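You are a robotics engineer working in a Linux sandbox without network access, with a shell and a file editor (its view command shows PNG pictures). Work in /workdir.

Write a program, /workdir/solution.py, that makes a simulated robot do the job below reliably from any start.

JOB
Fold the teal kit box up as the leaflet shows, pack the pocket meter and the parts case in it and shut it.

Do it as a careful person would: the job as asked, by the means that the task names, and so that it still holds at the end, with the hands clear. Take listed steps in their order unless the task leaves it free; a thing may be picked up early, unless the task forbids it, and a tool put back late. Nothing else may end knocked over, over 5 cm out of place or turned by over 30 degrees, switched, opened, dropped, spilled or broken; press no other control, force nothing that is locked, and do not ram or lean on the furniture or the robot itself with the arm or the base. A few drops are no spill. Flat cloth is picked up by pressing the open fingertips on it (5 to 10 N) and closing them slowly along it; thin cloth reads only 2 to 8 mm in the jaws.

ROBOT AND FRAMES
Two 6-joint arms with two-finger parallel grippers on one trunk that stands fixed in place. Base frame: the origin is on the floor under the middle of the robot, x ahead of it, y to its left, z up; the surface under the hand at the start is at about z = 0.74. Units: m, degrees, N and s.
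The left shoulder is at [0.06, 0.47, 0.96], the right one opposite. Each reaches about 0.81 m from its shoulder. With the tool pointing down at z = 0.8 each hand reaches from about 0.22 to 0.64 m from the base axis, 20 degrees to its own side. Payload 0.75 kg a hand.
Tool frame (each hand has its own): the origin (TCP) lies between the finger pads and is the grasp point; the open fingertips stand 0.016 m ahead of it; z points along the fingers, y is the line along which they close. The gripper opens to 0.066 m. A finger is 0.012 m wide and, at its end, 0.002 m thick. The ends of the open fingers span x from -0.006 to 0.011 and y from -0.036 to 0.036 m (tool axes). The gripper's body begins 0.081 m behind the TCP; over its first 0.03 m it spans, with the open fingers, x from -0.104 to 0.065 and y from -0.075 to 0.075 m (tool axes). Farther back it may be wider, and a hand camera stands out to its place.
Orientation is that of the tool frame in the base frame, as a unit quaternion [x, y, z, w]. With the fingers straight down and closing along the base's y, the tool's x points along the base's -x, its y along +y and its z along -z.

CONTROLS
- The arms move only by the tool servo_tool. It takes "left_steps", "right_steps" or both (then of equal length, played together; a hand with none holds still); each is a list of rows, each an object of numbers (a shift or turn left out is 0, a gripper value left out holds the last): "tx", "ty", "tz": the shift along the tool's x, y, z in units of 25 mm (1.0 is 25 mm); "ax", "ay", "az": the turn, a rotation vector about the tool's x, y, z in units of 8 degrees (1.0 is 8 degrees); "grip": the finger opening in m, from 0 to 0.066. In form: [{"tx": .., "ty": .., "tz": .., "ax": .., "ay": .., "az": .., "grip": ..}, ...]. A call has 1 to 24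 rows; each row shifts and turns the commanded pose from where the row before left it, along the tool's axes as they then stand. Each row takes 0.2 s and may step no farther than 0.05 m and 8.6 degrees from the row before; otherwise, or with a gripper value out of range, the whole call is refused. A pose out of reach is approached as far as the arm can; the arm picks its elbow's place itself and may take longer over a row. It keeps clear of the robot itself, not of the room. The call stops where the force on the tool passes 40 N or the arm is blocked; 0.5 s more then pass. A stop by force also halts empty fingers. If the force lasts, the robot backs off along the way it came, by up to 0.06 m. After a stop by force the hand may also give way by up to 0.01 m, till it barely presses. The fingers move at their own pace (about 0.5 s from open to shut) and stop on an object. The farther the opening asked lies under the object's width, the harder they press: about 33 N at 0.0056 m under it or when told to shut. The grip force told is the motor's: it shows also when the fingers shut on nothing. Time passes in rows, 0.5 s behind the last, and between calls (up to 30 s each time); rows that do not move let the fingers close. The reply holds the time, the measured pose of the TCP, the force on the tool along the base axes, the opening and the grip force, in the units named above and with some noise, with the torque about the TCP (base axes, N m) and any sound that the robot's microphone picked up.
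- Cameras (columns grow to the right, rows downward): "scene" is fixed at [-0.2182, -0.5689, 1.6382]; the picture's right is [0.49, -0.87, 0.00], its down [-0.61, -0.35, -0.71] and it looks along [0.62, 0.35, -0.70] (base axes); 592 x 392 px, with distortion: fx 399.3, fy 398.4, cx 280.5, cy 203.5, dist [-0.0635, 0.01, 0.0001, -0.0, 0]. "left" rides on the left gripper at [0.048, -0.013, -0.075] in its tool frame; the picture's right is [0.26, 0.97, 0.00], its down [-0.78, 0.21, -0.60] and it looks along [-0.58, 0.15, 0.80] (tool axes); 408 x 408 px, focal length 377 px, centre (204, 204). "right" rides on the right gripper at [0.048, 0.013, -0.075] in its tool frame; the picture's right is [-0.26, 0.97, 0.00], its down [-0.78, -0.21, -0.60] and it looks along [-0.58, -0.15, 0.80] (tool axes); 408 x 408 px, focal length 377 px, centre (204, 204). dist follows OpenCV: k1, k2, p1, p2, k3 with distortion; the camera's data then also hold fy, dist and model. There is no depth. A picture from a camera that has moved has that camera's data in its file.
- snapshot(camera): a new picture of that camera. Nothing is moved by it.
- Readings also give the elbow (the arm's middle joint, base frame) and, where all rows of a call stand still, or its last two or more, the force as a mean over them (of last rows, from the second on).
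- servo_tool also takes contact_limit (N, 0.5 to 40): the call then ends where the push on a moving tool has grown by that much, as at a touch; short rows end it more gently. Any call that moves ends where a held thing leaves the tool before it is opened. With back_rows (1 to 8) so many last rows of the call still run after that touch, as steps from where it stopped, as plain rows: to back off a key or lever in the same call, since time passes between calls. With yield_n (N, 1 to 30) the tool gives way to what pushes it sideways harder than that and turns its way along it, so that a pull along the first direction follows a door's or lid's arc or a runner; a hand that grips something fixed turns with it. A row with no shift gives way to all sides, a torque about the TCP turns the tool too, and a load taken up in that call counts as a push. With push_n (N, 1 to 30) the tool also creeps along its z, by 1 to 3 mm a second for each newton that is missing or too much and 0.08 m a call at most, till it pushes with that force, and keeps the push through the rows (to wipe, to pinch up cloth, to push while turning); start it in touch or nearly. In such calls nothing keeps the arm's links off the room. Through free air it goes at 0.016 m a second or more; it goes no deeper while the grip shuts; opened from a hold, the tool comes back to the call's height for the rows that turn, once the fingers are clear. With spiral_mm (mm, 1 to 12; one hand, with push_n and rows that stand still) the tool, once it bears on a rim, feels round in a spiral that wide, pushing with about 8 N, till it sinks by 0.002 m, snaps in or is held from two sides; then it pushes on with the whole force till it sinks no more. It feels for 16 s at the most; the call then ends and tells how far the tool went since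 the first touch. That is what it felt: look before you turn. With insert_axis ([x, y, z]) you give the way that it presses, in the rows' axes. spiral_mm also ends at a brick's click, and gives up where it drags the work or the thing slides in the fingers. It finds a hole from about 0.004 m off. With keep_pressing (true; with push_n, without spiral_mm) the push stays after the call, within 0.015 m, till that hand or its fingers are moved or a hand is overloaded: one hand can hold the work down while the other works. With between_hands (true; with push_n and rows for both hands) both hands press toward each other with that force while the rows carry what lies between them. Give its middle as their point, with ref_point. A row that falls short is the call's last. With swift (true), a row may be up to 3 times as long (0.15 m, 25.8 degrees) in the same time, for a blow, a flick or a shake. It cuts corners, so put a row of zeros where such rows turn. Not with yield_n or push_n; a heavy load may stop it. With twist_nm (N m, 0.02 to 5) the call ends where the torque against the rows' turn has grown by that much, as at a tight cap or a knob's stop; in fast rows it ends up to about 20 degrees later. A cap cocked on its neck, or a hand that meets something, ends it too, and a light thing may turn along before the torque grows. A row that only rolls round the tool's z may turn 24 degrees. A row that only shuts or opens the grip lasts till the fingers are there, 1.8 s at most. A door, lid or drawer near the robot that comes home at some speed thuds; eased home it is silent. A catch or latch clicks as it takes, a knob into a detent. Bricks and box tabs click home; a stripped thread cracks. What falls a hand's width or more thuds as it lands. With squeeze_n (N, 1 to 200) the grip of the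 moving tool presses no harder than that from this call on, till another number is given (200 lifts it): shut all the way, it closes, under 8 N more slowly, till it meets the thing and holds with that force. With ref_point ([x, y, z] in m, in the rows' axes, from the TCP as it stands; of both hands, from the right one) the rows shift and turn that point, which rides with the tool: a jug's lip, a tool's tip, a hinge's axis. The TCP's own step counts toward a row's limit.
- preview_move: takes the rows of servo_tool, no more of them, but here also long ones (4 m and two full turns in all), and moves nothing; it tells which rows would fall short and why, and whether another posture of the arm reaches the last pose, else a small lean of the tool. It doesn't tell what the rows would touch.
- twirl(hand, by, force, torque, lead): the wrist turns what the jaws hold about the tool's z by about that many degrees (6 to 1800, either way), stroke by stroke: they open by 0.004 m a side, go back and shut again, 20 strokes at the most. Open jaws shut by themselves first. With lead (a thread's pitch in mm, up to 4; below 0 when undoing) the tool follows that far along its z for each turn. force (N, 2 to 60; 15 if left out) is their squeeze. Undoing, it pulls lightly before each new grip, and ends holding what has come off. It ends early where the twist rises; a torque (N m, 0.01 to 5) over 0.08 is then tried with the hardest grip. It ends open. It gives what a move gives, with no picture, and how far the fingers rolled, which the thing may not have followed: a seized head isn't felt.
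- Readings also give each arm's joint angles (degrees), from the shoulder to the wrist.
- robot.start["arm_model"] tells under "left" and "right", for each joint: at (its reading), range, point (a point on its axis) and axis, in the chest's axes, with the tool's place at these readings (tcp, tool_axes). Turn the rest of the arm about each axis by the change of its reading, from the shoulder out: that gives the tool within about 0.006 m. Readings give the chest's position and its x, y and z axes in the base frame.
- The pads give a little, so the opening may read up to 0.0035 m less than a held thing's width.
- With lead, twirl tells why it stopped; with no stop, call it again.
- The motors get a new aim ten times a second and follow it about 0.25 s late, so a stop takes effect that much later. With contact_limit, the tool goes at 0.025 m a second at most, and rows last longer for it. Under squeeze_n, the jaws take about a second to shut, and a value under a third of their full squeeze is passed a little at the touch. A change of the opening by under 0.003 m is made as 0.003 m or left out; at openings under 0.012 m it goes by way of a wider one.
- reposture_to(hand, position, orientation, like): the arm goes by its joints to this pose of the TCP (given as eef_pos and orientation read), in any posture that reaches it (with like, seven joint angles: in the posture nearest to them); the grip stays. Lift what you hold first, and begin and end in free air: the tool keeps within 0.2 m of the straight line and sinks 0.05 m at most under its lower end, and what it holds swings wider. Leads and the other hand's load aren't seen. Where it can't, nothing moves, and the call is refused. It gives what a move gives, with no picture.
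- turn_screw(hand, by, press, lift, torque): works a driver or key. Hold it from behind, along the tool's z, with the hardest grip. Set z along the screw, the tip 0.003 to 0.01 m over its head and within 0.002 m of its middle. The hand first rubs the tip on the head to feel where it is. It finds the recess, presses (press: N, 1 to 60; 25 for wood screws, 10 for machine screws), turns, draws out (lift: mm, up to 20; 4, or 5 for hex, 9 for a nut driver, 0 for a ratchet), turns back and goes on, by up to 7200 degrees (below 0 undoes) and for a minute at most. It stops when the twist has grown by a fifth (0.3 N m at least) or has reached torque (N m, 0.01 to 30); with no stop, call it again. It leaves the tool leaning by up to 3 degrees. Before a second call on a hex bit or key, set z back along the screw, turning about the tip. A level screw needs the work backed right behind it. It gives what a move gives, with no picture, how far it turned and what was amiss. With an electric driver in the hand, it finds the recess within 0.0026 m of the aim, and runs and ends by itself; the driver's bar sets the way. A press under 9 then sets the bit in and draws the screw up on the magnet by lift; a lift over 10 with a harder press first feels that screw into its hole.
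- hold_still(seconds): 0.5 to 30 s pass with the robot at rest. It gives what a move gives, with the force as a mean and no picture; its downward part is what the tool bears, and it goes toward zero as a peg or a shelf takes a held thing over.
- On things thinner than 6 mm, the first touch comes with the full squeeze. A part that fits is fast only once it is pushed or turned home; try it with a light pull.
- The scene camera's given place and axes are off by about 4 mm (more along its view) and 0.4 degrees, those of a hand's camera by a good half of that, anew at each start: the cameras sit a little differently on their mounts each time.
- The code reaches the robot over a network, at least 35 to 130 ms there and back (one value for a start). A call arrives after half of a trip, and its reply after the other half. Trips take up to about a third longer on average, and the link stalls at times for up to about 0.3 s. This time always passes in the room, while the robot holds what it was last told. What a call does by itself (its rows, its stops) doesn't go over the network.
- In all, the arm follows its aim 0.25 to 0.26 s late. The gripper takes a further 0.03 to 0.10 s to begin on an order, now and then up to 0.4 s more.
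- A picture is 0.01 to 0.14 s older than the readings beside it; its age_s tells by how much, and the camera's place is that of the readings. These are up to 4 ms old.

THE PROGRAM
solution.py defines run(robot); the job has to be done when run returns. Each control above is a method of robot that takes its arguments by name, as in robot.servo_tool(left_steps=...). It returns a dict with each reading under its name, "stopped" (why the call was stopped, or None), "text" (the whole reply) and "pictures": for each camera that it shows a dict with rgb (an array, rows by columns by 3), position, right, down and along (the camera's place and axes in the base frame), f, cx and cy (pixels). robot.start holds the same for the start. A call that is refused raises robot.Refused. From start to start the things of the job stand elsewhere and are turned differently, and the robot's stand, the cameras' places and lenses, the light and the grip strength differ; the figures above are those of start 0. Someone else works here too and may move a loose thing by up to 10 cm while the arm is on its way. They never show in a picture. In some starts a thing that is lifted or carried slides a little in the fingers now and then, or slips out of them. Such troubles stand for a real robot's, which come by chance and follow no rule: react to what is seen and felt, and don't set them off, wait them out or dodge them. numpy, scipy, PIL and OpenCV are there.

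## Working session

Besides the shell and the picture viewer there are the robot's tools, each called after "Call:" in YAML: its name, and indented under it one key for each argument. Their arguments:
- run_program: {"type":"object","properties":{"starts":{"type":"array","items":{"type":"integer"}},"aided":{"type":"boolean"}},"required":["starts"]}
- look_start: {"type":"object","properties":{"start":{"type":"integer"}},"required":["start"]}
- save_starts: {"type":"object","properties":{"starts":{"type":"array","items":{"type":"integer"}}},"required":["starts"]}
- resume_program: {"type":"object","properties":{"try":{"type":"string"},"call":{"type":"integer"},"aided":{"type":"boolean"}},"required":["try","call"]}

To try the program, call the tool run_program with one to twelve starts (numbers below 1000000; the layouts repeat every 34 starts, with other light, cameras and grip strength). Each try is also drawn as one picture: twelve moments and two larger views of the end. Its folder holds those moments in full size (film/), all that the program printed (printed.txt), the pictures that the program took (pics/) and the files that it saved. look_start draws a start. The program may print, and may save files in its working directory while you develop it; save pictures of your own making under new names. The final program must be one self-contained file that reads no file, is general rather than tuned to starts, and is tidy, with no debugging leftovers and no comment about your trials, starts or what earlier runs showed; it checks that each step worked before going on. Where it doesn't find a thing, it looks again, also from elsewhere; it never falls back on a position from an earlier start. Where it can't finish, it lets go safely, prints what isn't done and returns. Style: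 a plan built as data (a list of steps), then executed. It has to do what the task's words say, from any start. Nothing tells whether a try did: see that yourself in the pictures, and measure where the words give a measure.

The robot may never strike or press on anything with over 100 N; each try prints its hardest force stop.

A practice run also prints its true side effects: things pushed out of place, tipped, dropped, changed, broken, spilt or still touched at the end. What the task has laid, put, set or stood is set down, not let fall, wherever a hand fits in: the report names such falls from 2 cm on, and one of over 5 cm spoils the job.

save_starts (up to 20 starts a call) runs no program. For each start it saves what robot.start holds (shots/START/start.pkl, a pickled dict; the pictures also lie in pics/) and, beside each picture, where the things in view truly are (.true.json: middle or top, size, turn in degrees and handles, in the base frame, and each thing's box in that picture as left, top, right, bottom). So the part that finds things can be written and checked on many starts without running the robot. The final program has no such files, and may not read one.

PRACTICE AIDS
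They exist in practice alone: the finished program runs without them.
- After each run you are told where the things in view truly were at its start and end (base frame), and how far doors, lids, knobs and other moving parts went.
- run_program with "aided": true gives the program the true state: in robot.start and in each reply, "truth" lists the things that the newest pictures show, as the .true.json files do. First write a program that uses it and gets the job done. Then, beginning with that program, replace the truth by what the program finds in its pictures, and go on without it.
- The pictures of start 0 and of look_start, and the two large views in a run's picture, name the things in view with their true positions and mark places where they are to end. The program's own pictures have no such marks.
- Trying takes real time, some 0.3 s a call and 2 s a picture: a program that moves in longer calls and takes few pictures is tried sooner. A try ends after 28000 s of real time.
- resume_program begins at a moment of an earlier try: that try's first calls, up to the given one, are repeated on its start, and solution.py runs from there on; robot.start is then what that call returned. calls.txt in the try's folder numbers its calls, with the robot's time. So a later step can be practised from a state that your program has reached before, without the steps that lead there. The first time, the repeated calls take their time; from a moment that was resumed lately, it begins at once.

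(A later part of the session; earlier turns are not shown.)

```bash
cd /workdir; for r in runs/060_start{10,5,14,13} runs/059_start5 runs/057_start8 runs/056_start0; do echo "== $r"; awk '/^23 #/,/^26 #/' $r/verb.txt | sed -e 's/fw=.. wt=[0-9/]* iw=.. //' -e 's/fs=.*nbe=[0-9/?]*//' -e 's/F \[[^]]*\]//' | grep -E "approach|look|bend|tight" | cut -c1-170 | head -22; done; grep -h "out of reach" runs/0[56]*/out.txt | cut -c1-200 | head -20
```

```text
== runs/060_start10
#317 935s approach/fly r tip [132.1 -268.3 147.5] err [-0.5 -2.1 0.5]  w49.9 q [9 40 75 45 86 168] | [ 0.376  0.02  -1.   ] bw=32 
#318 936s approach/move r tip [108.4 -225.7 107.2] err [-3.6 -2.2 -2.9]  w49.9 q [14 42 81 48 78 167] | [ 0.376  0.02  -1.   ] lid=8 
#319 938s fold_wing/bend r tip [108.3 -223.4 109.3] err [-3.7 0.1 -0.8]  w1.9 q [14 42 81 48 78 166] | [ 0.376  0.02  -1.   ] lid=9 
#320 943s fold_wing/bend r tip [60.2 -216.0 120.4] err [4.7 -1.7 -0.3]  w3.1 q [27 14 123 72 23 2] | [ 0.375  0.02  -1.   ] lid=-4 fl=-16 
#322 963s fold_wing/bend r tip [76.6 -230.2 182.3] err [-1.1 0.7 1.7]  w29.8 q [23 14 101 28 54 95] | [ 0.375  0.02  -1.   ] bw=32 fl=-5 
   look #324 0.97 pose [372 19] -1.1 err [-3.1 -1.5] -0.1 bw=31 fl=-7/-5 
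   >> #325 right hand out of reach, approached as far as the arm can: row 21 (row 21: the arm would meet the robot's body; short by 0.008 m and 2.0 degrees)
#325 973s approach/fly r tip [-127.8 -277.6 123.7] err [4.7 8.2 4.3]  w49.9 q [20 1 170 124 56 -87] | [ 0.375  0.02  -1.   ] bw=31 fl=-5 
#326 974s approach/move r tip [-100.3 -228.1 99.5] err [11.7 9.3 8.9]  w49.9 q [35 15 161 143 59 -94] | [ 0.375  0.02  -1.   ] lid=-2 fl=-5 
#327 976s fold_wing/bend r tip [-103.5 -231.0 94.0] err [8.5 6.4 3.4]  w1.9 q [35 15 161 143 58 -94] | [ 0.374  0.019 -1.   ] lid=-5 fl=-5 
#328 981s fold_wing/bend r tip [-58.3 -227.5 98.7] err [-2.8 3.2 -3.4]  w5.0 q [19 22 124 60 62 113] | [0.377 0.019 1.   ] lid=-35 fl=-12 
#330 1001s fold_wing/bend r tip [-72.4 -252.9 157.1] err [5.3 5.2 -0.8]  w29.8 q [22 -3 137 54 47 79] | [0.378 0.02  0.   ] bw=28 fl=-5 
   look #332 0.97 pose [376 19] -0.3 err [-2.2 -1.1] -0.3 bw=28 lid=-19/-21 fl=-11/-5 
#333 1007s approach/fly r tip [-86.7 -297.6 104.3] err [1.9 5.6 3.6]  w49.9 q [1 17 148 82 63 10] | [0.378 0.02  0.   ] bw=28 fl=-5 
#334 1009s approach/move r tip [-83.1 -247.1 77.8] err [2.8 3.2 5.5]  w49.9 q [14 24 146 97 59 5] | [0.378 0.02  0.   ] lid=-21 fl=-5 
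#335 1010s fold_wing/bend r tip [-84.1 -247.4 75.5] err [1.8 2.9 3.2]  w1.9 q [14 25 146 97 59 5] | [0.379 0.021 0.   ] lid=-21 fl=-5 
#336 1013s fold_wing/bend r tip [-54.5 -249.0 57.6] err [-0.2 4.0 3.4]  w2.8 q [9 43 122 72 78 88] | [ 0.378  0.02  -1.   ] lid=-27 fl=-20 
#338 1033s fold_wing/bend r tip [-78.5 -294.1 95.8] err [-0.8 4.6 -2.7]  w29.8 q [2 21 143 77 63 28] | [0.378 0.02  0.   ] bw=24 fl=-9 
   look #340 0.98 pose [375 18] -0.5 err [-3.2 -1.9] -0.5 bw=23 lid=-17? fl=-16/-9 
#341 1043s approach/fly r tip [16.4 -343.4 84.9] err [16.4 24.5 62.0]  w49.9 q [-9 52 110 70 97 -50] | [0.378 0.02  0.   ] bw=24 lid=-19 fl=-9 
   look #347 0.99 pose [376 17] -0.6 err [-2.0 -2.6] -0.6 bw=23 lid=-17/-19 fl=-13/-9 
   look #353 0.99 pose [374 19] -0.5 err [-2.7 -1.3] -0.5 bw=23 lid=-17/-19 fl=-15/-9 
== runs/060_start5
#303 833s approach/fly r tip [133.2 -267.3 145.0] err [0.7 0.7 0.3]  w50.0 q [6 43 72 49 89 164] | [ 0.377  0.017 -1.   ] bw=31 
#304 835s approach/move r tip [111.1 -225.2 106.8] err [-0.9 -0.4 -1.7]  w50.0 q [11 44 78 52 82 162] | [ 0.377  0.017 -1.   ] lid=8 
#305 836s fold_wing/bend r tip [111.0 -223.8 107.4] err [-1.0 1.0 -1.1]  w1.9 q [12 44 78 52 82 162] | [ 0.377  0.017 -1.   ] lid=8 
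#306 841s fold_wing/bend r tip [57.4 -218.7 115.6] err [1.9 -2.9 -3.6]  w2.7 q [23 15 123 76 27 -5] | [ 0.377  0.017 -1.   ] lid=7 fl=-17 
#308 861s fold_wing/bend r tip [78.7 -232.4 178.7] err [0.9 0.8 -0.2]  w30.0 q [20 16 99 33 57 88] | [ 0.377  0.017 -1.   ] bw=33 fl=-6 
   look #310 0.96 pose [375 20] -0.3 err [-1.7 2.9] 0.7 bw=33 lid=5 fl=-4/-6 
#311 869s approach/fly r tip [-132.4 -271.5 140.8] err [0.1 -0.4 -0.2]  w50.0 q [27 -17 166 116 34 -69] | [ 0.377  0.017 -1.   ] bw=33 fl=-6 
#312 871s approach/move r tip [-112.7 -225.1 107.9] err [-0.7 1.8 1.9]  w50.0 q [38 2 159 143 39 -92] | [ 0.377  0.017 -1.   ] lid=5 fl=-6 
#313 872s fold_wing/bend r tip [-111.9 -227.3 105.5] err [0.1 -0.3 -0.5]  w1.9 q [38 2 159 144 38 -91] | [ 0.376  0.017 -1.   ] lid=5 fl=-6 
#314 877s fold_wing/bend r tip [-59.1 -220.1 115.9] err [-3.6 -1.0 -0.4]  w3.0 q [21 17 121 54 62 126] | [ 0.377  0.017 -1.   ] lid=-2 fl=-18 
#316 897s fold_wing/bend r tip [-76.5 -239.5 174.0] err [1.3 -0.6 -1.2]  w30.0 q [28 -6 130 40 49 96] | [ 0.378  0.018 -1.   ] bw=32 fl=-6 
   look #318 0.98 pose [377 21] -0.2 err [-1.3 3.0] 0.8 bw=31 fl=-8/-6 
#319 905s approach/fly r tip [0.2 -337.7 138.3] err [0.2 0.9 0.4]  w50.0 q [-9 22 127 72 76 -60] | [ 0.378  0.018 -1.   ] bw=32 lid=-2 fl=-6 
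#320 907s approach/move r tip [-1.0 -281.8 115.0] err [-1.0 1.2 -0.2]  w50.0 q [1 26 128 80 70 -63] | [ 0.378  0.018 -1.   ] bw=32 lid=-2 fl=-6 
#321 908s fold_flap/bend r tip [-0.6 -281.7 114.9] err [-0.6 1.4 -0.3]  w1.9 q [1 26 128 80 70 -63] | [ 0.378  0.018 -1.   ] bw=32 lid=-2 fl=-7 
#322 913s fold_flap/bend r tip [0.4 -285.7 29.7] err [0.4 0.3 0.6]  w1.9 q [49 51 81 -31 93 60] | [ 0.378  0.017 -1.   ] fl=137 fs=89 fwg=87 ffe=90 fbe=89 ns=89 nwg=87 nf
#324 927s fold_flap/bend r tip [0.2 -241.4 170.1] err [0.2 -0.7 -0.9]  w30.0 q [46 26 84 -17 91 48] | [ 0.378  0.017 -1.   ] bw=14 fl=82 
   look #326 0.98 pose [376 21] -0.1 err [-1.8 4.1] 0.9 bw=13 fl=80/82 
== runs/060_start14
#322 903s approach/fly r tip [133.0 -271.6 142.0] err [0.5 -0.8 0.6]  w49.8 q [8 44 71 48 89 166] | [0.37  0.021 1.   ] bw=32 lid=6 
#323 905s approach/move r tip [109.4 -227.9 105.5] err [-2.6 -1.3 -0.9]  w49.8 q [13 45 77 51 81 164] | [0.37  0.021 1.   ] bw=32 lid=6 
#324 907s fold_wing/bend r tip [110.5 -225.9 106.2] err [-1.5 0.7 -0.2]  w1.9 q [13 45 77 51 81 164] | [0.37  0.021 1.   ] bw=32 lid=6 
#325 912s fold_wing/bend r tip [57.8 -221.3 114.7] err [2.3 -3.5 -2.9]  w3.1 q [24 15 123 79 28 -7] | [0.369 0.02  1.   ] bw=37 lid=-3 fl=-16 
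#327 931s fold_wing/bend r tip [78.2 -235.5 181.2] err [0.5 1.4 4.5]  w29.8 q [21 16 100 34 56 88] | [0.369 0.021 1.   ] bw=33 fl=-5 
   look #329 0.96 pose [371 17] 0.2 err [1.6 -4.0] -0.8 fw=88 wt=91 iw=90? bw=33 fl=-5 
#330 940s approach/fly r tip [-131.2 -274.8 132.7] err [1.3 3.7 1.6]  w49.8 q [22 -10 168 118 45 -78] | [0.369 0.021 1.   ] fw=89 wt=90 bw=33 fl=-5 
#331 942s approach/move r tip [-110.7 -230.5 99.9] err [1.2 1.5 0.7]  w49.8 q [36 8 161 141 49 -92] | [0.369 0.021 1.   ] fw=89 wt=90 bw=33 fl=-5 
#332 943s fold_wing/bend r tip [-110.9 -231.7 99.0] err [1.1 0.2 -0.2]  w1.9 q [35 8 161 141 49 -92] | [0.368 0.02  1.   ] fw=89 wt=90 bw=34 fl=-5 
#333 948s fold_wing/bend r tip [-56.1 -225.6 109.3] err [-0.6 -1.0 -0.9]  w2.4 q [21 19 122 56 61 121] | [0.368 0.02  1.   ] fw=89 wt=90 bw=34 lid=-2 fl=-19 
#335 967s fold_wing/bend r tip [-74.8 -248.5 169.4] err [2.9 -0.0 1.9]  w29.8 q [26 -6 133 45 48 89] | [0.368 0.02  1.   ] fw=89 wt=90 bw=34 lid=-2 fl=-7 
   look #337 0.96 pose [370 16] 0.2 err [2.1 -3.9] -0.8 fw=88 wt=91 iw=90? bw=33 fl=-8 
#338 976s approach/fly r tip [-1.2 -335.5 143.7] err [-1.2 -0.1 0.1]  w49.8 q [-7 20 128 68 75 -54] | [0.368 0.02  1.   ] fw=89 wt=90 bw=34 lid=-2 fl=-7 
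#339 977s approach/move r tip [1.4 -281.8 119.8] err [1.4 -1.4 0.1]  w49.8 q [3 24 128 77 68 -58] | [0.368 0.02  1.   ] fw=89 wt=90 bw=34 lid=-2 fl=-7 
#340 979s fold_flap/bend r tip [1.3 -281.3 119.4] err [1.3 -0.9 -0.2]  w1.9 q [3 24 128 78 68 -58] | [0.368 0.02  1.   ] fw=89 wt=90 bw=34 lid=-2 fl=-8 
#341 984s fold_flap/bend r tip [3.7 -286.1 30.4] err [3.7 -0.2 1.4]  w1.9 q [51 50 82 -33 91 64] | [0.369 0.02  1.   ] fw=89 wt=90 bw=6 fl=137 
#343 998s fold_flap/bend r tip [3.7 -241.0 175.7] err [3.7 -0.3 4.7]  w29.8 q [48 24 84 -19 89 52] | [0.368 0.02  1.   ] fw=89 wt=90 bw=13 fl=82 
   look #345 0.97 pose [372 16] 0.2 err [3.6 -3.8] -0.8 fw=88 wt=91 iw=90? bw=12 fl=79/82 
== runs/060_start13
#295 826s approach/fly r tip [132.8 -267.7 143.6] err [0.3 0.8 -0.3]  w49.8 q [6 40 77 53 87 165] | [ 0.367  0.022 -1.   ] bw=31 lid=9 
#296 828s approach/move r tip [108.8 -223.0 108.2] err [-3.2 2.3 0.5]  w49.8 q [12 41 82 55 79 163] | [ 0.367  0.022 -1.   ] bw=31 lid=9 
#297 830s fold_wing/bend r tip [108.9 -222.9 107.6] err [-3.1 2.4 -0.1]  w1.8 q [12 42 82 56 79 163] | [ 0.367  0.022 -1.   ] bw=31 lid=9 
#298 835s fold_wing/bend r tip [56.9 -219.6 115.2] err [1.4 -3.2 -3.1]  w3.3 q [24 13 126 82 26 -4] | [ 0.366  0.021 -2.   ] bw=36 fl=-15 
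#300 854s fold_wing/bend r tip [78.2 -234.6 179.3] err [0.5 -0.6 1.3]  w30.0 q [20 14 103 37 55 91] | [ 0.366  0.022 -1.   ] bw=32 lid=3 fl=-4 
   look #302 0.96 pose [367 18] -1.4 err [0.8 -4.0] -0.4 bw=31 lid=4 fl=-4 
#303 864s approach/fly r tip [-133.4 -275.4 135.4] err [-0.9 1.1 1.8]  w49.8 q [28 -16 170 130 38 -76] | [ 0.366  0.022 -1.   ] bw=32 lid=3 fl=-4 
#304 865s approach/move r tip [-112.3 -229.8 100.7] err [-0.4 1.1 0.2]  w49.8 q [39 5 163 154 47 -94] | [ 0.366  0.022 -1.   ] bw=32 lid=3 fl=-4 
#305 867s fold_wing/bend r tip [-111.7 -230.8 99.1] err [0.2 0.1 -1.4]  w1.8 q [39 5 163 155 46 -94] | [ 0.366  0.022 -2.   ] bw=29 lid=6 fl=-4 
#306 872s fold_wing/bend r tip [-56.3 -224.0 111.1] err [-0.8 -0.4 0.2]  w2.4 q [20 16 126 62 59 123] | [ 0.366  0.022 -2.   ] bw=31 lid=2 fl=-19 
#308 891s fold_wing/bend r tip [-76.2 -247.6 165.5] err [1.6 -1.5 -3.4]  w30.0 q [26 -8 136 49 46 93] | [ 0.367  0.022 -2.   ] bw=30 lid=4 fl=-7 
   look #310 0.98 pose [367 19] -1.5 err [0.5 -3.3] 0.5 bw=29 lid=5 fl=-8 
#311 900s approach/fly r tip [0.7 -331.7 151.3] err [0.7 -0.2 1.0]  w49.8 q [-8 15 132 74 72 -53] | [ 0.367  0.022 -2.   ] bw=30 lid=4 fl=-7 
#312 902s approach/move r tip [0.5 -278.8 124.2] err [0.5 -1.1 0.4]  w49.8 q [2 19 132 83 65 -57] | [ 0.367  0.022 -2.   ] bw=30 lid=4 fl=-7 
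#313 903s fold_flap/bend r tip [0.7 -277.9 124.4] err [0.7 -0.2 0.6]  w1.8 q [2 19 132 84 65 -58] | [ 0.367  0.022 -2.   ] bw=30 lid=4 fl=-7 
#314 908s fold_flap/bend r tip [1.4 -283.7 30.2] err [1.4 2.2 1.2]  w1.8 q [50 49 84 -27 92 65] | [ 0.367  0.022 -2.   ] lid=5 fl=135 
#316 922s fold_flap/bend r tip [1.4 -241.1 170.3] err [1.4 -0.4 -0.8]  w30.0 q [47 24 87 -14 89 54] | [ 0.366  0.022 -2.   ] bw=9 lid=6 fl=81 
   look #318 0.98 pose [367 20] -1.7 err [0.6 -1.8] 0.3 bw=8 lid=6 fl=79/81 
== runs/059_start5
== runs/057_start8
#350 942s approach/fly r tip [133.0 -268.7 145.1] err [0.4 -0.3 1.2]  w49.8 q [5 41 75 52 88 165] | [ 0.37   0.016 -1.   ] bw=30 
#351 944s approach/move r tip [111.9 -224.6 106.1] err [-0.1 0.7 -1.5]  w49.8 q [11 43 80 54 80 162] | [ 0.37   0.016 -1.   ] lid=10 
#352 946s fold_wing/bend r tip [109.6 -224.8 102.9] err [-2.4 0.5 -4.7]  w2.0 q [11 43 81 55 80 162] | [ 0.37   0.016 -1.   ] lid=11 
#353 951s fold_wing/bend r tip [54.9 -219.5 112.8] err [-0.6 -3.2 -5.6]  w2.9 q [23 13 125 79 26 -5] | [ 0.369  0.015 -1.   ] lid=6 fl=-16 
#355 970s fold_wing/bend r tip [78.6 -234.3 180.2] err [0.9 -0.6 2.2]  w30.0 q [19 15 101 36 57 89] | [ 0.369  0.015 -1.   ] bw=31 fl=-5 
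   look #357 0.95 pose [374 12] -1.2 err [5.0 -2.6] -0.2 bw=31 lid=6 fl=-3/-5 
#358 978s approach/fly r tip [-133.2 -275.9 135.9] err [-0.8 -2.2 -1.5]  w49.8 q [25 -18 168 120 35 -71] | [ 0.369  0.015 -1.   ] bw=31 fl=-5 
#359 980s approach/move r tip [-111.9 -228.8 103.8] err [0.0 0.2 0.9]  w49.8 q [37 2 162 149 41 -93] | [ 0.369  0.015 -1.   ] lid=6 fl=-5 
#360 981s fold_wing/bend r tip [-112.1 -229.1 103.2] err [-0.1 -0.1 0.2]  w2.0 q [37 2 162 148 41 -92] | [ 0.369  0.014 -1.   ] lid=6 fl=-5 
#361 986s fold_wing/bend r tip [-57.8 -222.2 112.6] err [-2.3 -1.0 -0.9]  w2.7 q [20 16 124 58 60 124] | [ 0.37   0.015 -1.   ] lid=2 fl=-19 
#363 1006s fold_wing/bend r tip [-76.2 -241.6 170.8] err [1.5 0.2 -1.3]  w30.0 q [27 -8 133 45 47 95] | [ 0.371  0.016 -1.   ] bw=31 fl=-7 
   look #365 0.97 pose [376 14] -1.2 err [5.0 -1.8] -0.2 bw=31 lid=4 fl=-8/-7 
#366 1014s approach/fly r tip [2.2 -329.6 152.2] err [2.2 0.3 -0.8]  w49.8 q [-8 15 129 72 72 -53] | [ 0.371  0.016 -1.   ] bw=31 lid=4 fl=-7 
#367 1016s approach/move r tip [2.3 -277.1 126.9] err [2.3 -1.0 0.6]  w49.8 q [2 20 129 81 66 -57] | [ 0.371  0.016 -1.   ] bw=31 lid=4 fl=-7 
#368 1017s fold_flap/bend r tip [2.1 -276.7 126.3] err [2.1 -0.6 -0.0]  w2.0 q [2 20 130 81 65 -56] | [ 0.371  0.016 -1.   ] bw=31 lid=4 fl=-7 
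#369 1022s fold_flap/bend r tip [0.4 -286.7 30.1] err [0.4 -0.8 1.0]  w2.0 q [49 50 84 -28 92 62] | [ 0.37   0.016 -1.   ] lid=5 fl=136 fs=90 fwg=86 ffe=90 fbe=90 ns=89 n
#371 1036s fold_flap/bend r tip [-2.4 -236.6 170.9] err [-2.4 4.1 -0.2]  w30.0 q [47 24 85 -14 90 50] | [ 0.37   0.016 -1.   ] bw=9 lid=5 fl=81 
   look #373 0.97 pose [374 15] -1.7 err [3.7 -0.6] -0.7 bw=9 lid=4 fl=79/81 
== runs/056_start0
   look #288 164/175 1.8s pose [382 13] -0.0 err [4.1 0.0] -0.0 bw=34 lid=6 
#289 791s approach/fly r tip [132.8 -267.7 147.4] err [0.3 -1.6 0.1]  w49.9 q [7 44 68 48 91 165] | [0.378 0.013 0.   ] bw=34 
#290 793s approach/move r tip [110.8 -222.5 109.9] err [-1.2 0.8 -0.9]  w49.9 q [12 45 75 50 83 162] | [0.378 0.013 0.   ] lid=6 
#291 794s fold_wing/bend r tip [110.4 -222.2 108.7] err [-1.6 1.0 -2.1]  w2.0 q [12 45 75 50 83 163] | [0.378 0.013 0.   ] lid=6 
#292 800s fold_wing/bend r tip [57.2 -215.5 118.1] err [1.7 -1.2 -3.2]  w2.7 q [23 15 121 71 28 -2] | [0.378 0.013 0.   ] fl=-17 
#294 819s fold_wing/bend r tip [78.1 -231.8 180.0] err [0.3 -0.2 -1.0]  w29.6 q [20 17 97 32 59 88] | [0.377 0.012 0.   ] bw=35 fl=-6 
   look #296 159/167 1.7s pose [380 14] 0.4 err [2.8 2.2] 0.4 bw=35 lid=3 fl=-4 
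#297 826s approach/fly r tip [-132.9 -269.4 142.2] err [-0.5 0.5 -0.5]  w49.9 q [24 -16 165 109 36 -67] | [0.377 0.012 0.   ] bw=35 fl=-6 
#298 828s approach/move r tip [-112.3 -225.6 107.1] err [-0.3 0.3 -0.5]  w49.9 q [35 2 159 137 39 -89] | [0.377 0.012 0.   ] lid=3 fl=-6 
#299 830s fold_wing/bend r tip [-111.7 -225.0 106.9] err [0.3 0.9 -0.7]  w2.0 q [35 2 158 137 39 -89] | [0.377 0.012 0.   ] lid=4 fl=-6 
#300 834s fold_wing/bend r tip [-55.5 -219.7 115.8] err [0.0 -1.8 -2.0]  w2.3 q [21 18 119 51 63 126] | [0.377 0.012 1.   ] lid=2 fl=-18 
#302 854s fold_wing/bend r tip [-76.3 -237.8 177.3] err [1.4 -0.1 0.6]  w29.6 q [27 -5 129 39 51 94] | [0.377 0.013 0.   ] bw=35 fl=-7 
   look #304 156/162 1.7s pose [382 14] 0.3 err [5.4 1.0] 0.3 bw=34 lid=3 fl=-9/-7 
#305 861s approach/fly r tip [-0.8 -323.0 162.7] err [-0.8 -0.6 -1.6]  w49.9 q [-5 15 125 66 73 -48] | [0.377 0.013 0.   ] bw=35 lid=2 fl=-7 
#306 863s approach/move r tip [0.1 -270.8 135.1] err [0.1 -1.0 -0.4]  w49.9 q [4 19 126 74 66 -53] | [0.377 0.013 0.   ] bw=35 lid=2 fl=-7 
#307 864s fold_flap/bend r tip [0.4 -269.8 135.4] err [0.4 -0.0 -0.1]  w2.0 q [5 19 125 74 66 -52] | [0.377 0.013 0.   ] bw=35 lid=2 fl=-8 
#308 869s fold_flap/bend r tip [2.4 -287.1 30.1] err [2.4 -1.1 1.1]  w2.0 q [49 51 81 -34 93 58] | [0.378 0.012 0.   ] lid=4 fl=136 
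#310 883s fold_flap/bend r tip [1.1 -239.9 173.6] err [1.1 0.7 2.5]  w29.6 q [46 26 83 -19 91 47] | [0.378 0.013 0.   ] bw=10 lid=4 fl=81 
   look #312 207/212 1.5s pose [384 15] 0.0 err [5.6 2.1] 0.0 bw=9 lid=6 fl=79/81 
   >> #91 right hand out of reach, approached as far as the arm can: row 4 (row 4: the arm would meet the robot's body; short by 0.008 m and 0.0 degrees)
   >> #92 right hand out of reach, approached as far as the arm can: row 1 (row 1: the arm would meet the robot's body; short by 0.015 m and 1.0 degrees)
   >> #246 left hand out of reach, approached as far as the arm can: row 2 (row 2: joint 6 at its end (1 is at the shoulder); short by 0.004 m and 3.0 degrees)
   >> #325 right hand out of reach, approached as far as the arm can: row 21 (row 21: the arm would meet the robot's body; short by 0.008 m and 2.0 degrees)
```

```bash
cd /workdir; for k in 13 5 14; do echo == $k; awk '/^28 #/,0' runs/060_start$k/verb.txt | sed -e 's/q \[[^]]*\]//' -e 's/fs=[0-9/?]* //' -e 's/ffe=.*ns=[0-9/?]*//' -e 's/nfe=.*nbe=[0-9/?]*//' | grep -v "home/fly\|view/fly" | cut -c1-190 | head -$([ $k = 13 ] && echo 34 || echo 14); done
```

```text
== 13
28 #364 1014s shut the lid
   look #366 0.89 pose [368 19] -1.6 err [2.2 -3.1] 0.4 fw=88 wt=91/88 iw=90 bw=8 lid=8/6 fl=79/81 fwg=88/86  nwg=86 
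   act #366
   look #369 0.99 pose [366 17] -1.6 err [0.5 -5.4] 0.4 fw=89 wt=91/88 iw=90 bw=8? lid=8/6 fl=79/81 fwg=88/86  nwg=86 
#370 1029s press_on/fly l tip [2.9 76.1 125.7] err [2.9 -1.6 0.2] F [-9 8 2] w0.0  | [ 0.366  0.022 -2.   ] fw=89 wt=88 iw=91 lid=6 fl=81  nwg=88 
#371 1031s press_on/move l tip [-1.4 79.7 60.7] err [-1.4 2.0 -2.8] F [4 -2 6] w0.0  | [ 0.366  0.022 -2.   ] fw=89 wt=88 iw=91 bw=9 fl=81  nwg=88 
#372 1033s pin/press_on l tip [-1.4 77.4 54.7] err [-1.4 -0.3 1.2] F [-3 3 24] w0.0  | [ 0.366  0.022 -2.   ] fw=90 wt=88 iw=91 bw=9 fl=81  nwg=88 
#373 1038s approach/fly r tip [1.3 -353.4 110.1] err [1.3 -1.1 -0.3] F [3 0 6] w0.0  | [ 0.366  0.022 -2.   ] fw=90 wt=88 iw=91 lid=5 fl=81  nwg=88 
#374 1040s approach/move r tip [-0.8 -330.7 12.7] err [-0.8 1.6 2.3] F [-9 -2 7] w0.0  | [ 0.366  0.022 -2.   ] fw=90 wt=88 iw=91 lid=5 fl=81 fwg=85  nwg=88 
#377 1053s act/shut_lid r tip [4.6 9.9 71.9] err [4.6 -2.0 2.3] F [-10 -19 12] w0.0  | [ 0.369  0.025 -1.   ] fw=90 wt=89 iw=90 bw=91 lid=79 fl=112 fwg=88  nwg=88 nfe=90
#377 1053s act/shut_lid l tip [0.0 80.9 54.6] err [0.0 3.2 1.1] F [3 -1 16] w0.0  | [ 0.369  0.025 -1.   ] fw=90 wt=89 iw=90 bw=91 lid=79 fl=112 fwg=88  nwg=88 nfe=90
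   !! shut the lid: the flap has not gone in behind the front
#378 1055s perform/withdraw r tip [4.5 -8.5 113.1] err [2.0 2.8 0.0] F [1 2 -8] w15.0  | [ 0.369  0.025 -1.   ] fw=90 wt=89 iw=90 bw=82 lid=61 fl=82 fwg=87 ffe=90 fbe=89 nwg=88 
#379 1058s perform/withdraw l tip [-0.8 95.0 110.0] err [-0.6 -0.6 -0.0] F [-3 1 -9] w15.0  | [0.367 0.025 0.   ] fw=89 wt=90 iw=89 bw=82 lid=61 fl=81 fwg=87 ffe=90 fbe=89 nwg=88 
   look #382 0.90 pose [366 26] -1.4 err [2.2 -0.3] -0.4 fw=90 wt=91 iw=90 bw=47 lid=42 fl=80 fwg=88/86  nwg=87 
   act #382
   look #385 0.98 pose [364 21] -1.2 err [-0.1 -5.1] -0.2 fw=90 wt=91 iw=90 bw=47? lid=42 fl=80 fwg=88/86  nwg=87 
#386 1079s press_on/fly l tip [0.9 77.1 125.7] err [0.9 0.4 0.2] F [-11 10 2] w0.0  | [ 0.364  0.026 -1.   ] fw=89 wt=90 iw=89 lid=41 fl=81 fwg=86  nwg=88 nfe=90
#387 1081s press_on/move l tip [0.5 78.4 62.6] err [0.5 1.8 -0.9] F [3 -2 5] w0.0  | [ 0.364  0.026 -1.   ] fw=89 wt=90 iw=89 bw=48 fwg=86  nwg=88 
#388 1083s pin/press_on l tip [-1.3 76.2 54.7] err [-1.3 -0.5 1.2] F [-2 2 22] w0.0  | [ 0.364  0.026 -1.   ] fw=90 wt=90 iw=89 bw=48 lid=41  nwg=88 
#390 1090s approach/fly r tip [1.3 -221.6 218.5] err [1.3 -0.8 -1.5] F [-11 -5 -1] w0.0  | [ 0.364  0.026 -1.   ] fw=90 wt=90 iw=89 lid=41 fl=81  nwg=88 
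#391 1092s approach/move r tip [1.0 -199.7 121.7] err [1.0 1.1 1.7] F [3 -1 6] w0.0  | [ 0.364  0.026 -1.   ] fw=90 wt=90 iw=89 bw=48 lid=41 fl=81 fwg=86  nwg=88 nfe=90
#393 1102s act/shut_lid r tip [2.8 10.0 68.4] err [2.8 -1.9 -1.2] F [-9 -13 9] w0.0  | [ 0.37   0.143 -2.   ] fw=89 wt=91 iw=88 bw=47 lid=68 fl=91 fwg=86 fbe=89 ns=89 nwg=88 nbe=90
#393 1102s act/shut_lid l tip [-4.8 83.3 44.5] err [-4.8 6.6 -9.0] F [2 -0 5] w0.0  | [ 0.37   0.143 -2.   ] fw=89 wt=91 iw=88 bw=47 lid=68 fl=91 fwg=86 fbe=89 ns=89 nwg=88 nbe=90
#394 1103s act/shut_lid l tip [-0.1 119.2 98.3] err [-0.1 -0.8 -1.7] F [12 -11 -8] w0.0  | [ 0.37   0.143 -2.   ] fw=89 wt=91 iw=88 bw=57 lid=52 fl=82 fwg=86 fbe=89 ns=89 nwg=88 nbe=90
#395 1105s act/shut_lid r tip [0.4 20.8 44.1] err [0.4 -4.7 -12.1] F [-8 -15 7] w0.0  | [ 0.371  0.16  -1.   ] fw=89 wt=91 iw=88 bw=59 lid=46 fl=81 fwg=86 fbe=89 ns=89 nwg=88 nbe=90
#397 1117s shut_lid/rise r tip [1.2 23.9 154.7] err [1.2 -1.6 -1.5] F [-1 -1 -8] w0.0  | [ 0.371  0.162 -1.   ] fw=89 wt=91 iw=88 bw=51 lid=43 fl=81 fwg=86 fbe=89 ns=89 nwg=88 nbe=90
   poor track #400 0.20
   look #401 0.93 pose [371 158] -0.5 err [0.4 -4.2] 0.5 fw=90 wt=91 iw=90/88 bw=51/49 lid=41 fl=87/81 fwg=90?  nwg=90/88 
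   act #401
   look #404 0.96 pose [371 157] -0.8 err [0.2 -5.1] 0.2 fw=89 wt=91 iw=90/88 bw=51/49 lid=41 fl=87/81 fwg=90?  nwg=89/88 
#405 1143s press_on/fly l tip [-1.4 75.7 125.4] err [-1.4 -0.9 -0.1] F [14 -5 -3] w0.0  | [ 0.371  0.162 -1.   ] fw=89 wt=91 iw=88 bw=49 lid=42 fl=81 fbe=89 ns=89 nwg=88 nbe=90
#406 1145s press_on/move l tip [-1.2 76.6 63.1] err [-1.2 -0.1 -0.4] F [3 -2 6] w0.0  | [ 0.371  0.162 -1.   ] fw=89 wt=91 iw=88 bw=49 lid=42 fl=81 fbe=89 ns=89 nwg=88 nbe=90
#407 1147s pin/press_on l tip [0.3 76.3 55.2] err [0.3 -0.4 1.7] F [-3 0 23] w0.0  | [ 0.371  0.162 -1.   ] fw=90 wt=91 iw=88 bw=49 lid=42 fl=81 fbe=89 ns=89 nwg=88 nbe=90
== 5
28 #372 1016s shut the lid
   look #374 0.87 pose [376 22] -0.0 err [-2.1 2.7] 1.0 fw=88 wt=91/88 iw=90 bw=13 fl=80/82 fwg=89/87  nwg=86 
   act #374
   look #377 0.98 pose [376 19] -0.0 err [-2.2 0.1] 1.0 fw=89 wt=91/88 iw=90 bw=13? fl=80/82 fwg=89/87  nwg=86 
#378 1033s press_on/fly l tip [-0.4 77.6 125.2] err [-0.4 -0.1 -0.3] F [-8 9 2] w0.0  | [ 0.378  0.019 -1.   ] fw=89 wt=88 iw=91 lid=-2 fl=82  nwg=87 
#379 1035s press_on/move l tip [0.0 76.3 63.8] err [0.0 -1.4 0.3] F [2 -3 5] w0.0  | [ 0.378  0.019 -1.   ] fw=89 wt=88 iw=91 bw=13 fl=82  nwg=87 
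#380 1037s pin/press_on l tip [0.4 78.3 54.9] err [0.4 0.7 1.4] F [-0 -2 18] w0.0  | [ 0.378  0.018 -1.   ] fw=89 wt=88 iw=91 bw=13 fl=82  nwg=87 
#381 1041s approach/fly r tip [-1.9 -350.1 107.2] err [-1.9 1.3 -0.0] F [4 1 5] w0.0  | [ 0.378  0.019 -1.   ] fw=89 wt=88 iw=91 lid=-2 fl=82  nwg=87 
#382 1044s approach/move r tip [-1.5 -332.4 7.5] err [-1.5 -0.9 0.2] F [-8 -3 8] w0.0  | [ 0.378  0.019 -1.   ] fw=89 wt=88 iw=91 lid=-2 fl=82 fwg=87  nwg=87 
#385 1056s act/shut_lid r tip [1.8 10.6 69.5] err [1.8 -1.2 -0.1] F [-10 -18 12] w0.0  | [0.379 0.021 0.   ] fw=89 wt=88 iw=91 bw=91 lid=80 fl=110 fwg=88  nwg=88 nfe=90
#385 1056s act/shut_lid l tip [1.7 81.8 54.5] err [1.7 4.1 1.0] F [1 -0 13] w0.0  | [0.379 0.021 0.   ] fw=89 wt=88 iw=91 bw=91 lid=80 fl=110 fwg=88  nwg=88 nfe=90
#386 1058s act/shut_lid l tip [3.2 120.4 99.5] err [3.2 0.4 -0.5] F [11 -9 -6] w0.0  | [0.379 0.021 0.   ] fw=89 wt=88 iw=91 bw=90 lid=82 fl=96 fwg=88 fbe=90 ns=89 nwg=88 nbe=91
#387 1060s act/shut_lid r tip [-0.8 23.8 51.6] err [-0.8 -1.7 -4.6] F [-8 -12 10] w0.0  | [0.379 0.022 0.   ] fw=89 wt=88 iw=91 bw=90 lid=92 fl=88 fwg=88  nwg=88 nfe=90
#389 1072s shut_lid/rise r tip [-0.3 26.5 158.9] err [-0.3 1.0 2.6] F [-1 0 -9] w0.0  | [0.379 0.022 0.   ] fw=89 wt=88 iw=91 bw=90 lid=92 fl=88 fwg=88  nwg=88 nfe=90
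== 14
28 #391 1089s shut the lid
   look #393 0.86 pose [372 13] 0.3 err [3.5 -6.7] -0.7 fw=89 wt=92 iw=90 bw=11? lid=3/-1 fl=79/82 fwg=89?  nwg=86/88 
   act #393
   look #396 0.98 pose [370 13] 0.1 err [2.2 -6.9] -0.9 fw=89 wt=92 iw=90 bw=11? lid=3/-1 fl=79/82 fwg=89/86  nwg=86/88 
#397 1105s press_on/fly l tip [1.0 77.0 125.0] err [1.0 -0.7 -0.5] F [-9 9 3] w0.0  | [0.368 0.02  1.   ] fw=89 wt=90 iw=89 bw=13 fl=82 fbe=90 ns=89 nwg=88 
#398 1108s press_on/move l tip [-0.4 77.0 63.8] err [-0.4 -0.7 0.3] F [3 -1 5] w0.0  | [0.368 0.02  1.   ] fw=89 wt=90 iw=89 bw=13 fl=82 fbe=90 ns=89 nwg=88 
#399 1109s pin/press_on l tip [-0.3 77.4 55.5] err [-0.3 -0.3 2.0] F [-1 -1 18] w0.0  | [0.368 0.02  1.   ] fw=89 wt=90 iw=89 bw=13 fl=82 fbe=90 ns=89 nwg=88 
#400 1114s approach/fly r tip [-0.9 -352.7 108.5] err [-0.9 -0.9 0.1] F [2 -0 4] w0.0  | [0.368 0.021 1.   ] fw=89 wt=90 iw=89 fl=82 fwg=86 fbe=90 ns=89 nwg=88 
#401 1117s approach/move r tip [-1.6 -331.5 8.1] err [-1.6 0.4 -0.3] F [-9 -1 7] w0.0  | [0.368 0.021 1.   ] fw=89 wt=90 iw=89 fl=82 fwg=86 fbe=90 ns=89 nwg=88 
#404 1130s act/shut_lid r tip [2.1 9.0 70.8] err [2.1 -2.8 1.3] F [-10 -18 12] w0.0  | [0.37  0.023 2.   ] fw=90 wt=91 iw=88 bw=91 lid=78 fl=112 fwg=88 ns=89 nwg=88 
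#404 1130s act/shut_lid l tip [0.4 79.8 55.1] err [0.3 2.1 1.6] F [4 -2 13] w0.0  | [0.37  0.023 2.   ] fw=90 wt=91 iw=88 bw=91 lid=78 fl=112 fwg=88 ns=89 nwg=88 
#405 1131s act/shut_lid l tip [1.0 117.8 101.9] err [1.0 -2.2 1.9] F [11 -9 -6] w0.0  | [0.37  0.023 2.   ] fw=89 wt=91 iw=88 bw=90 lid=79 fl=96 fwg=88 fbe=90 ns=89 nwg=88 nbe=91
#406 1133s act/shut_lid r tip [-2.1 22.8 50.3] err [-2.1 -2.7 -5.9] F [-7 -10 8] w0.0  | [0.369 0.023 2.   ] fw=89 wt=91 iw=88 bw=90 lid=92 fl=88 fwg=88 ns=90 nwg=88 
#408 1145s shut_lid/rise r tip [2.3 26.5 158.1] err [2.3 1.0 1.9] F [-1 0 -8] w0.0  | [0.369 0.023 2.   ] fw=89 wt=91 iw=88 bw=90 lid=92 fl=88 fwg=88 ns=90 nwg=88 
```

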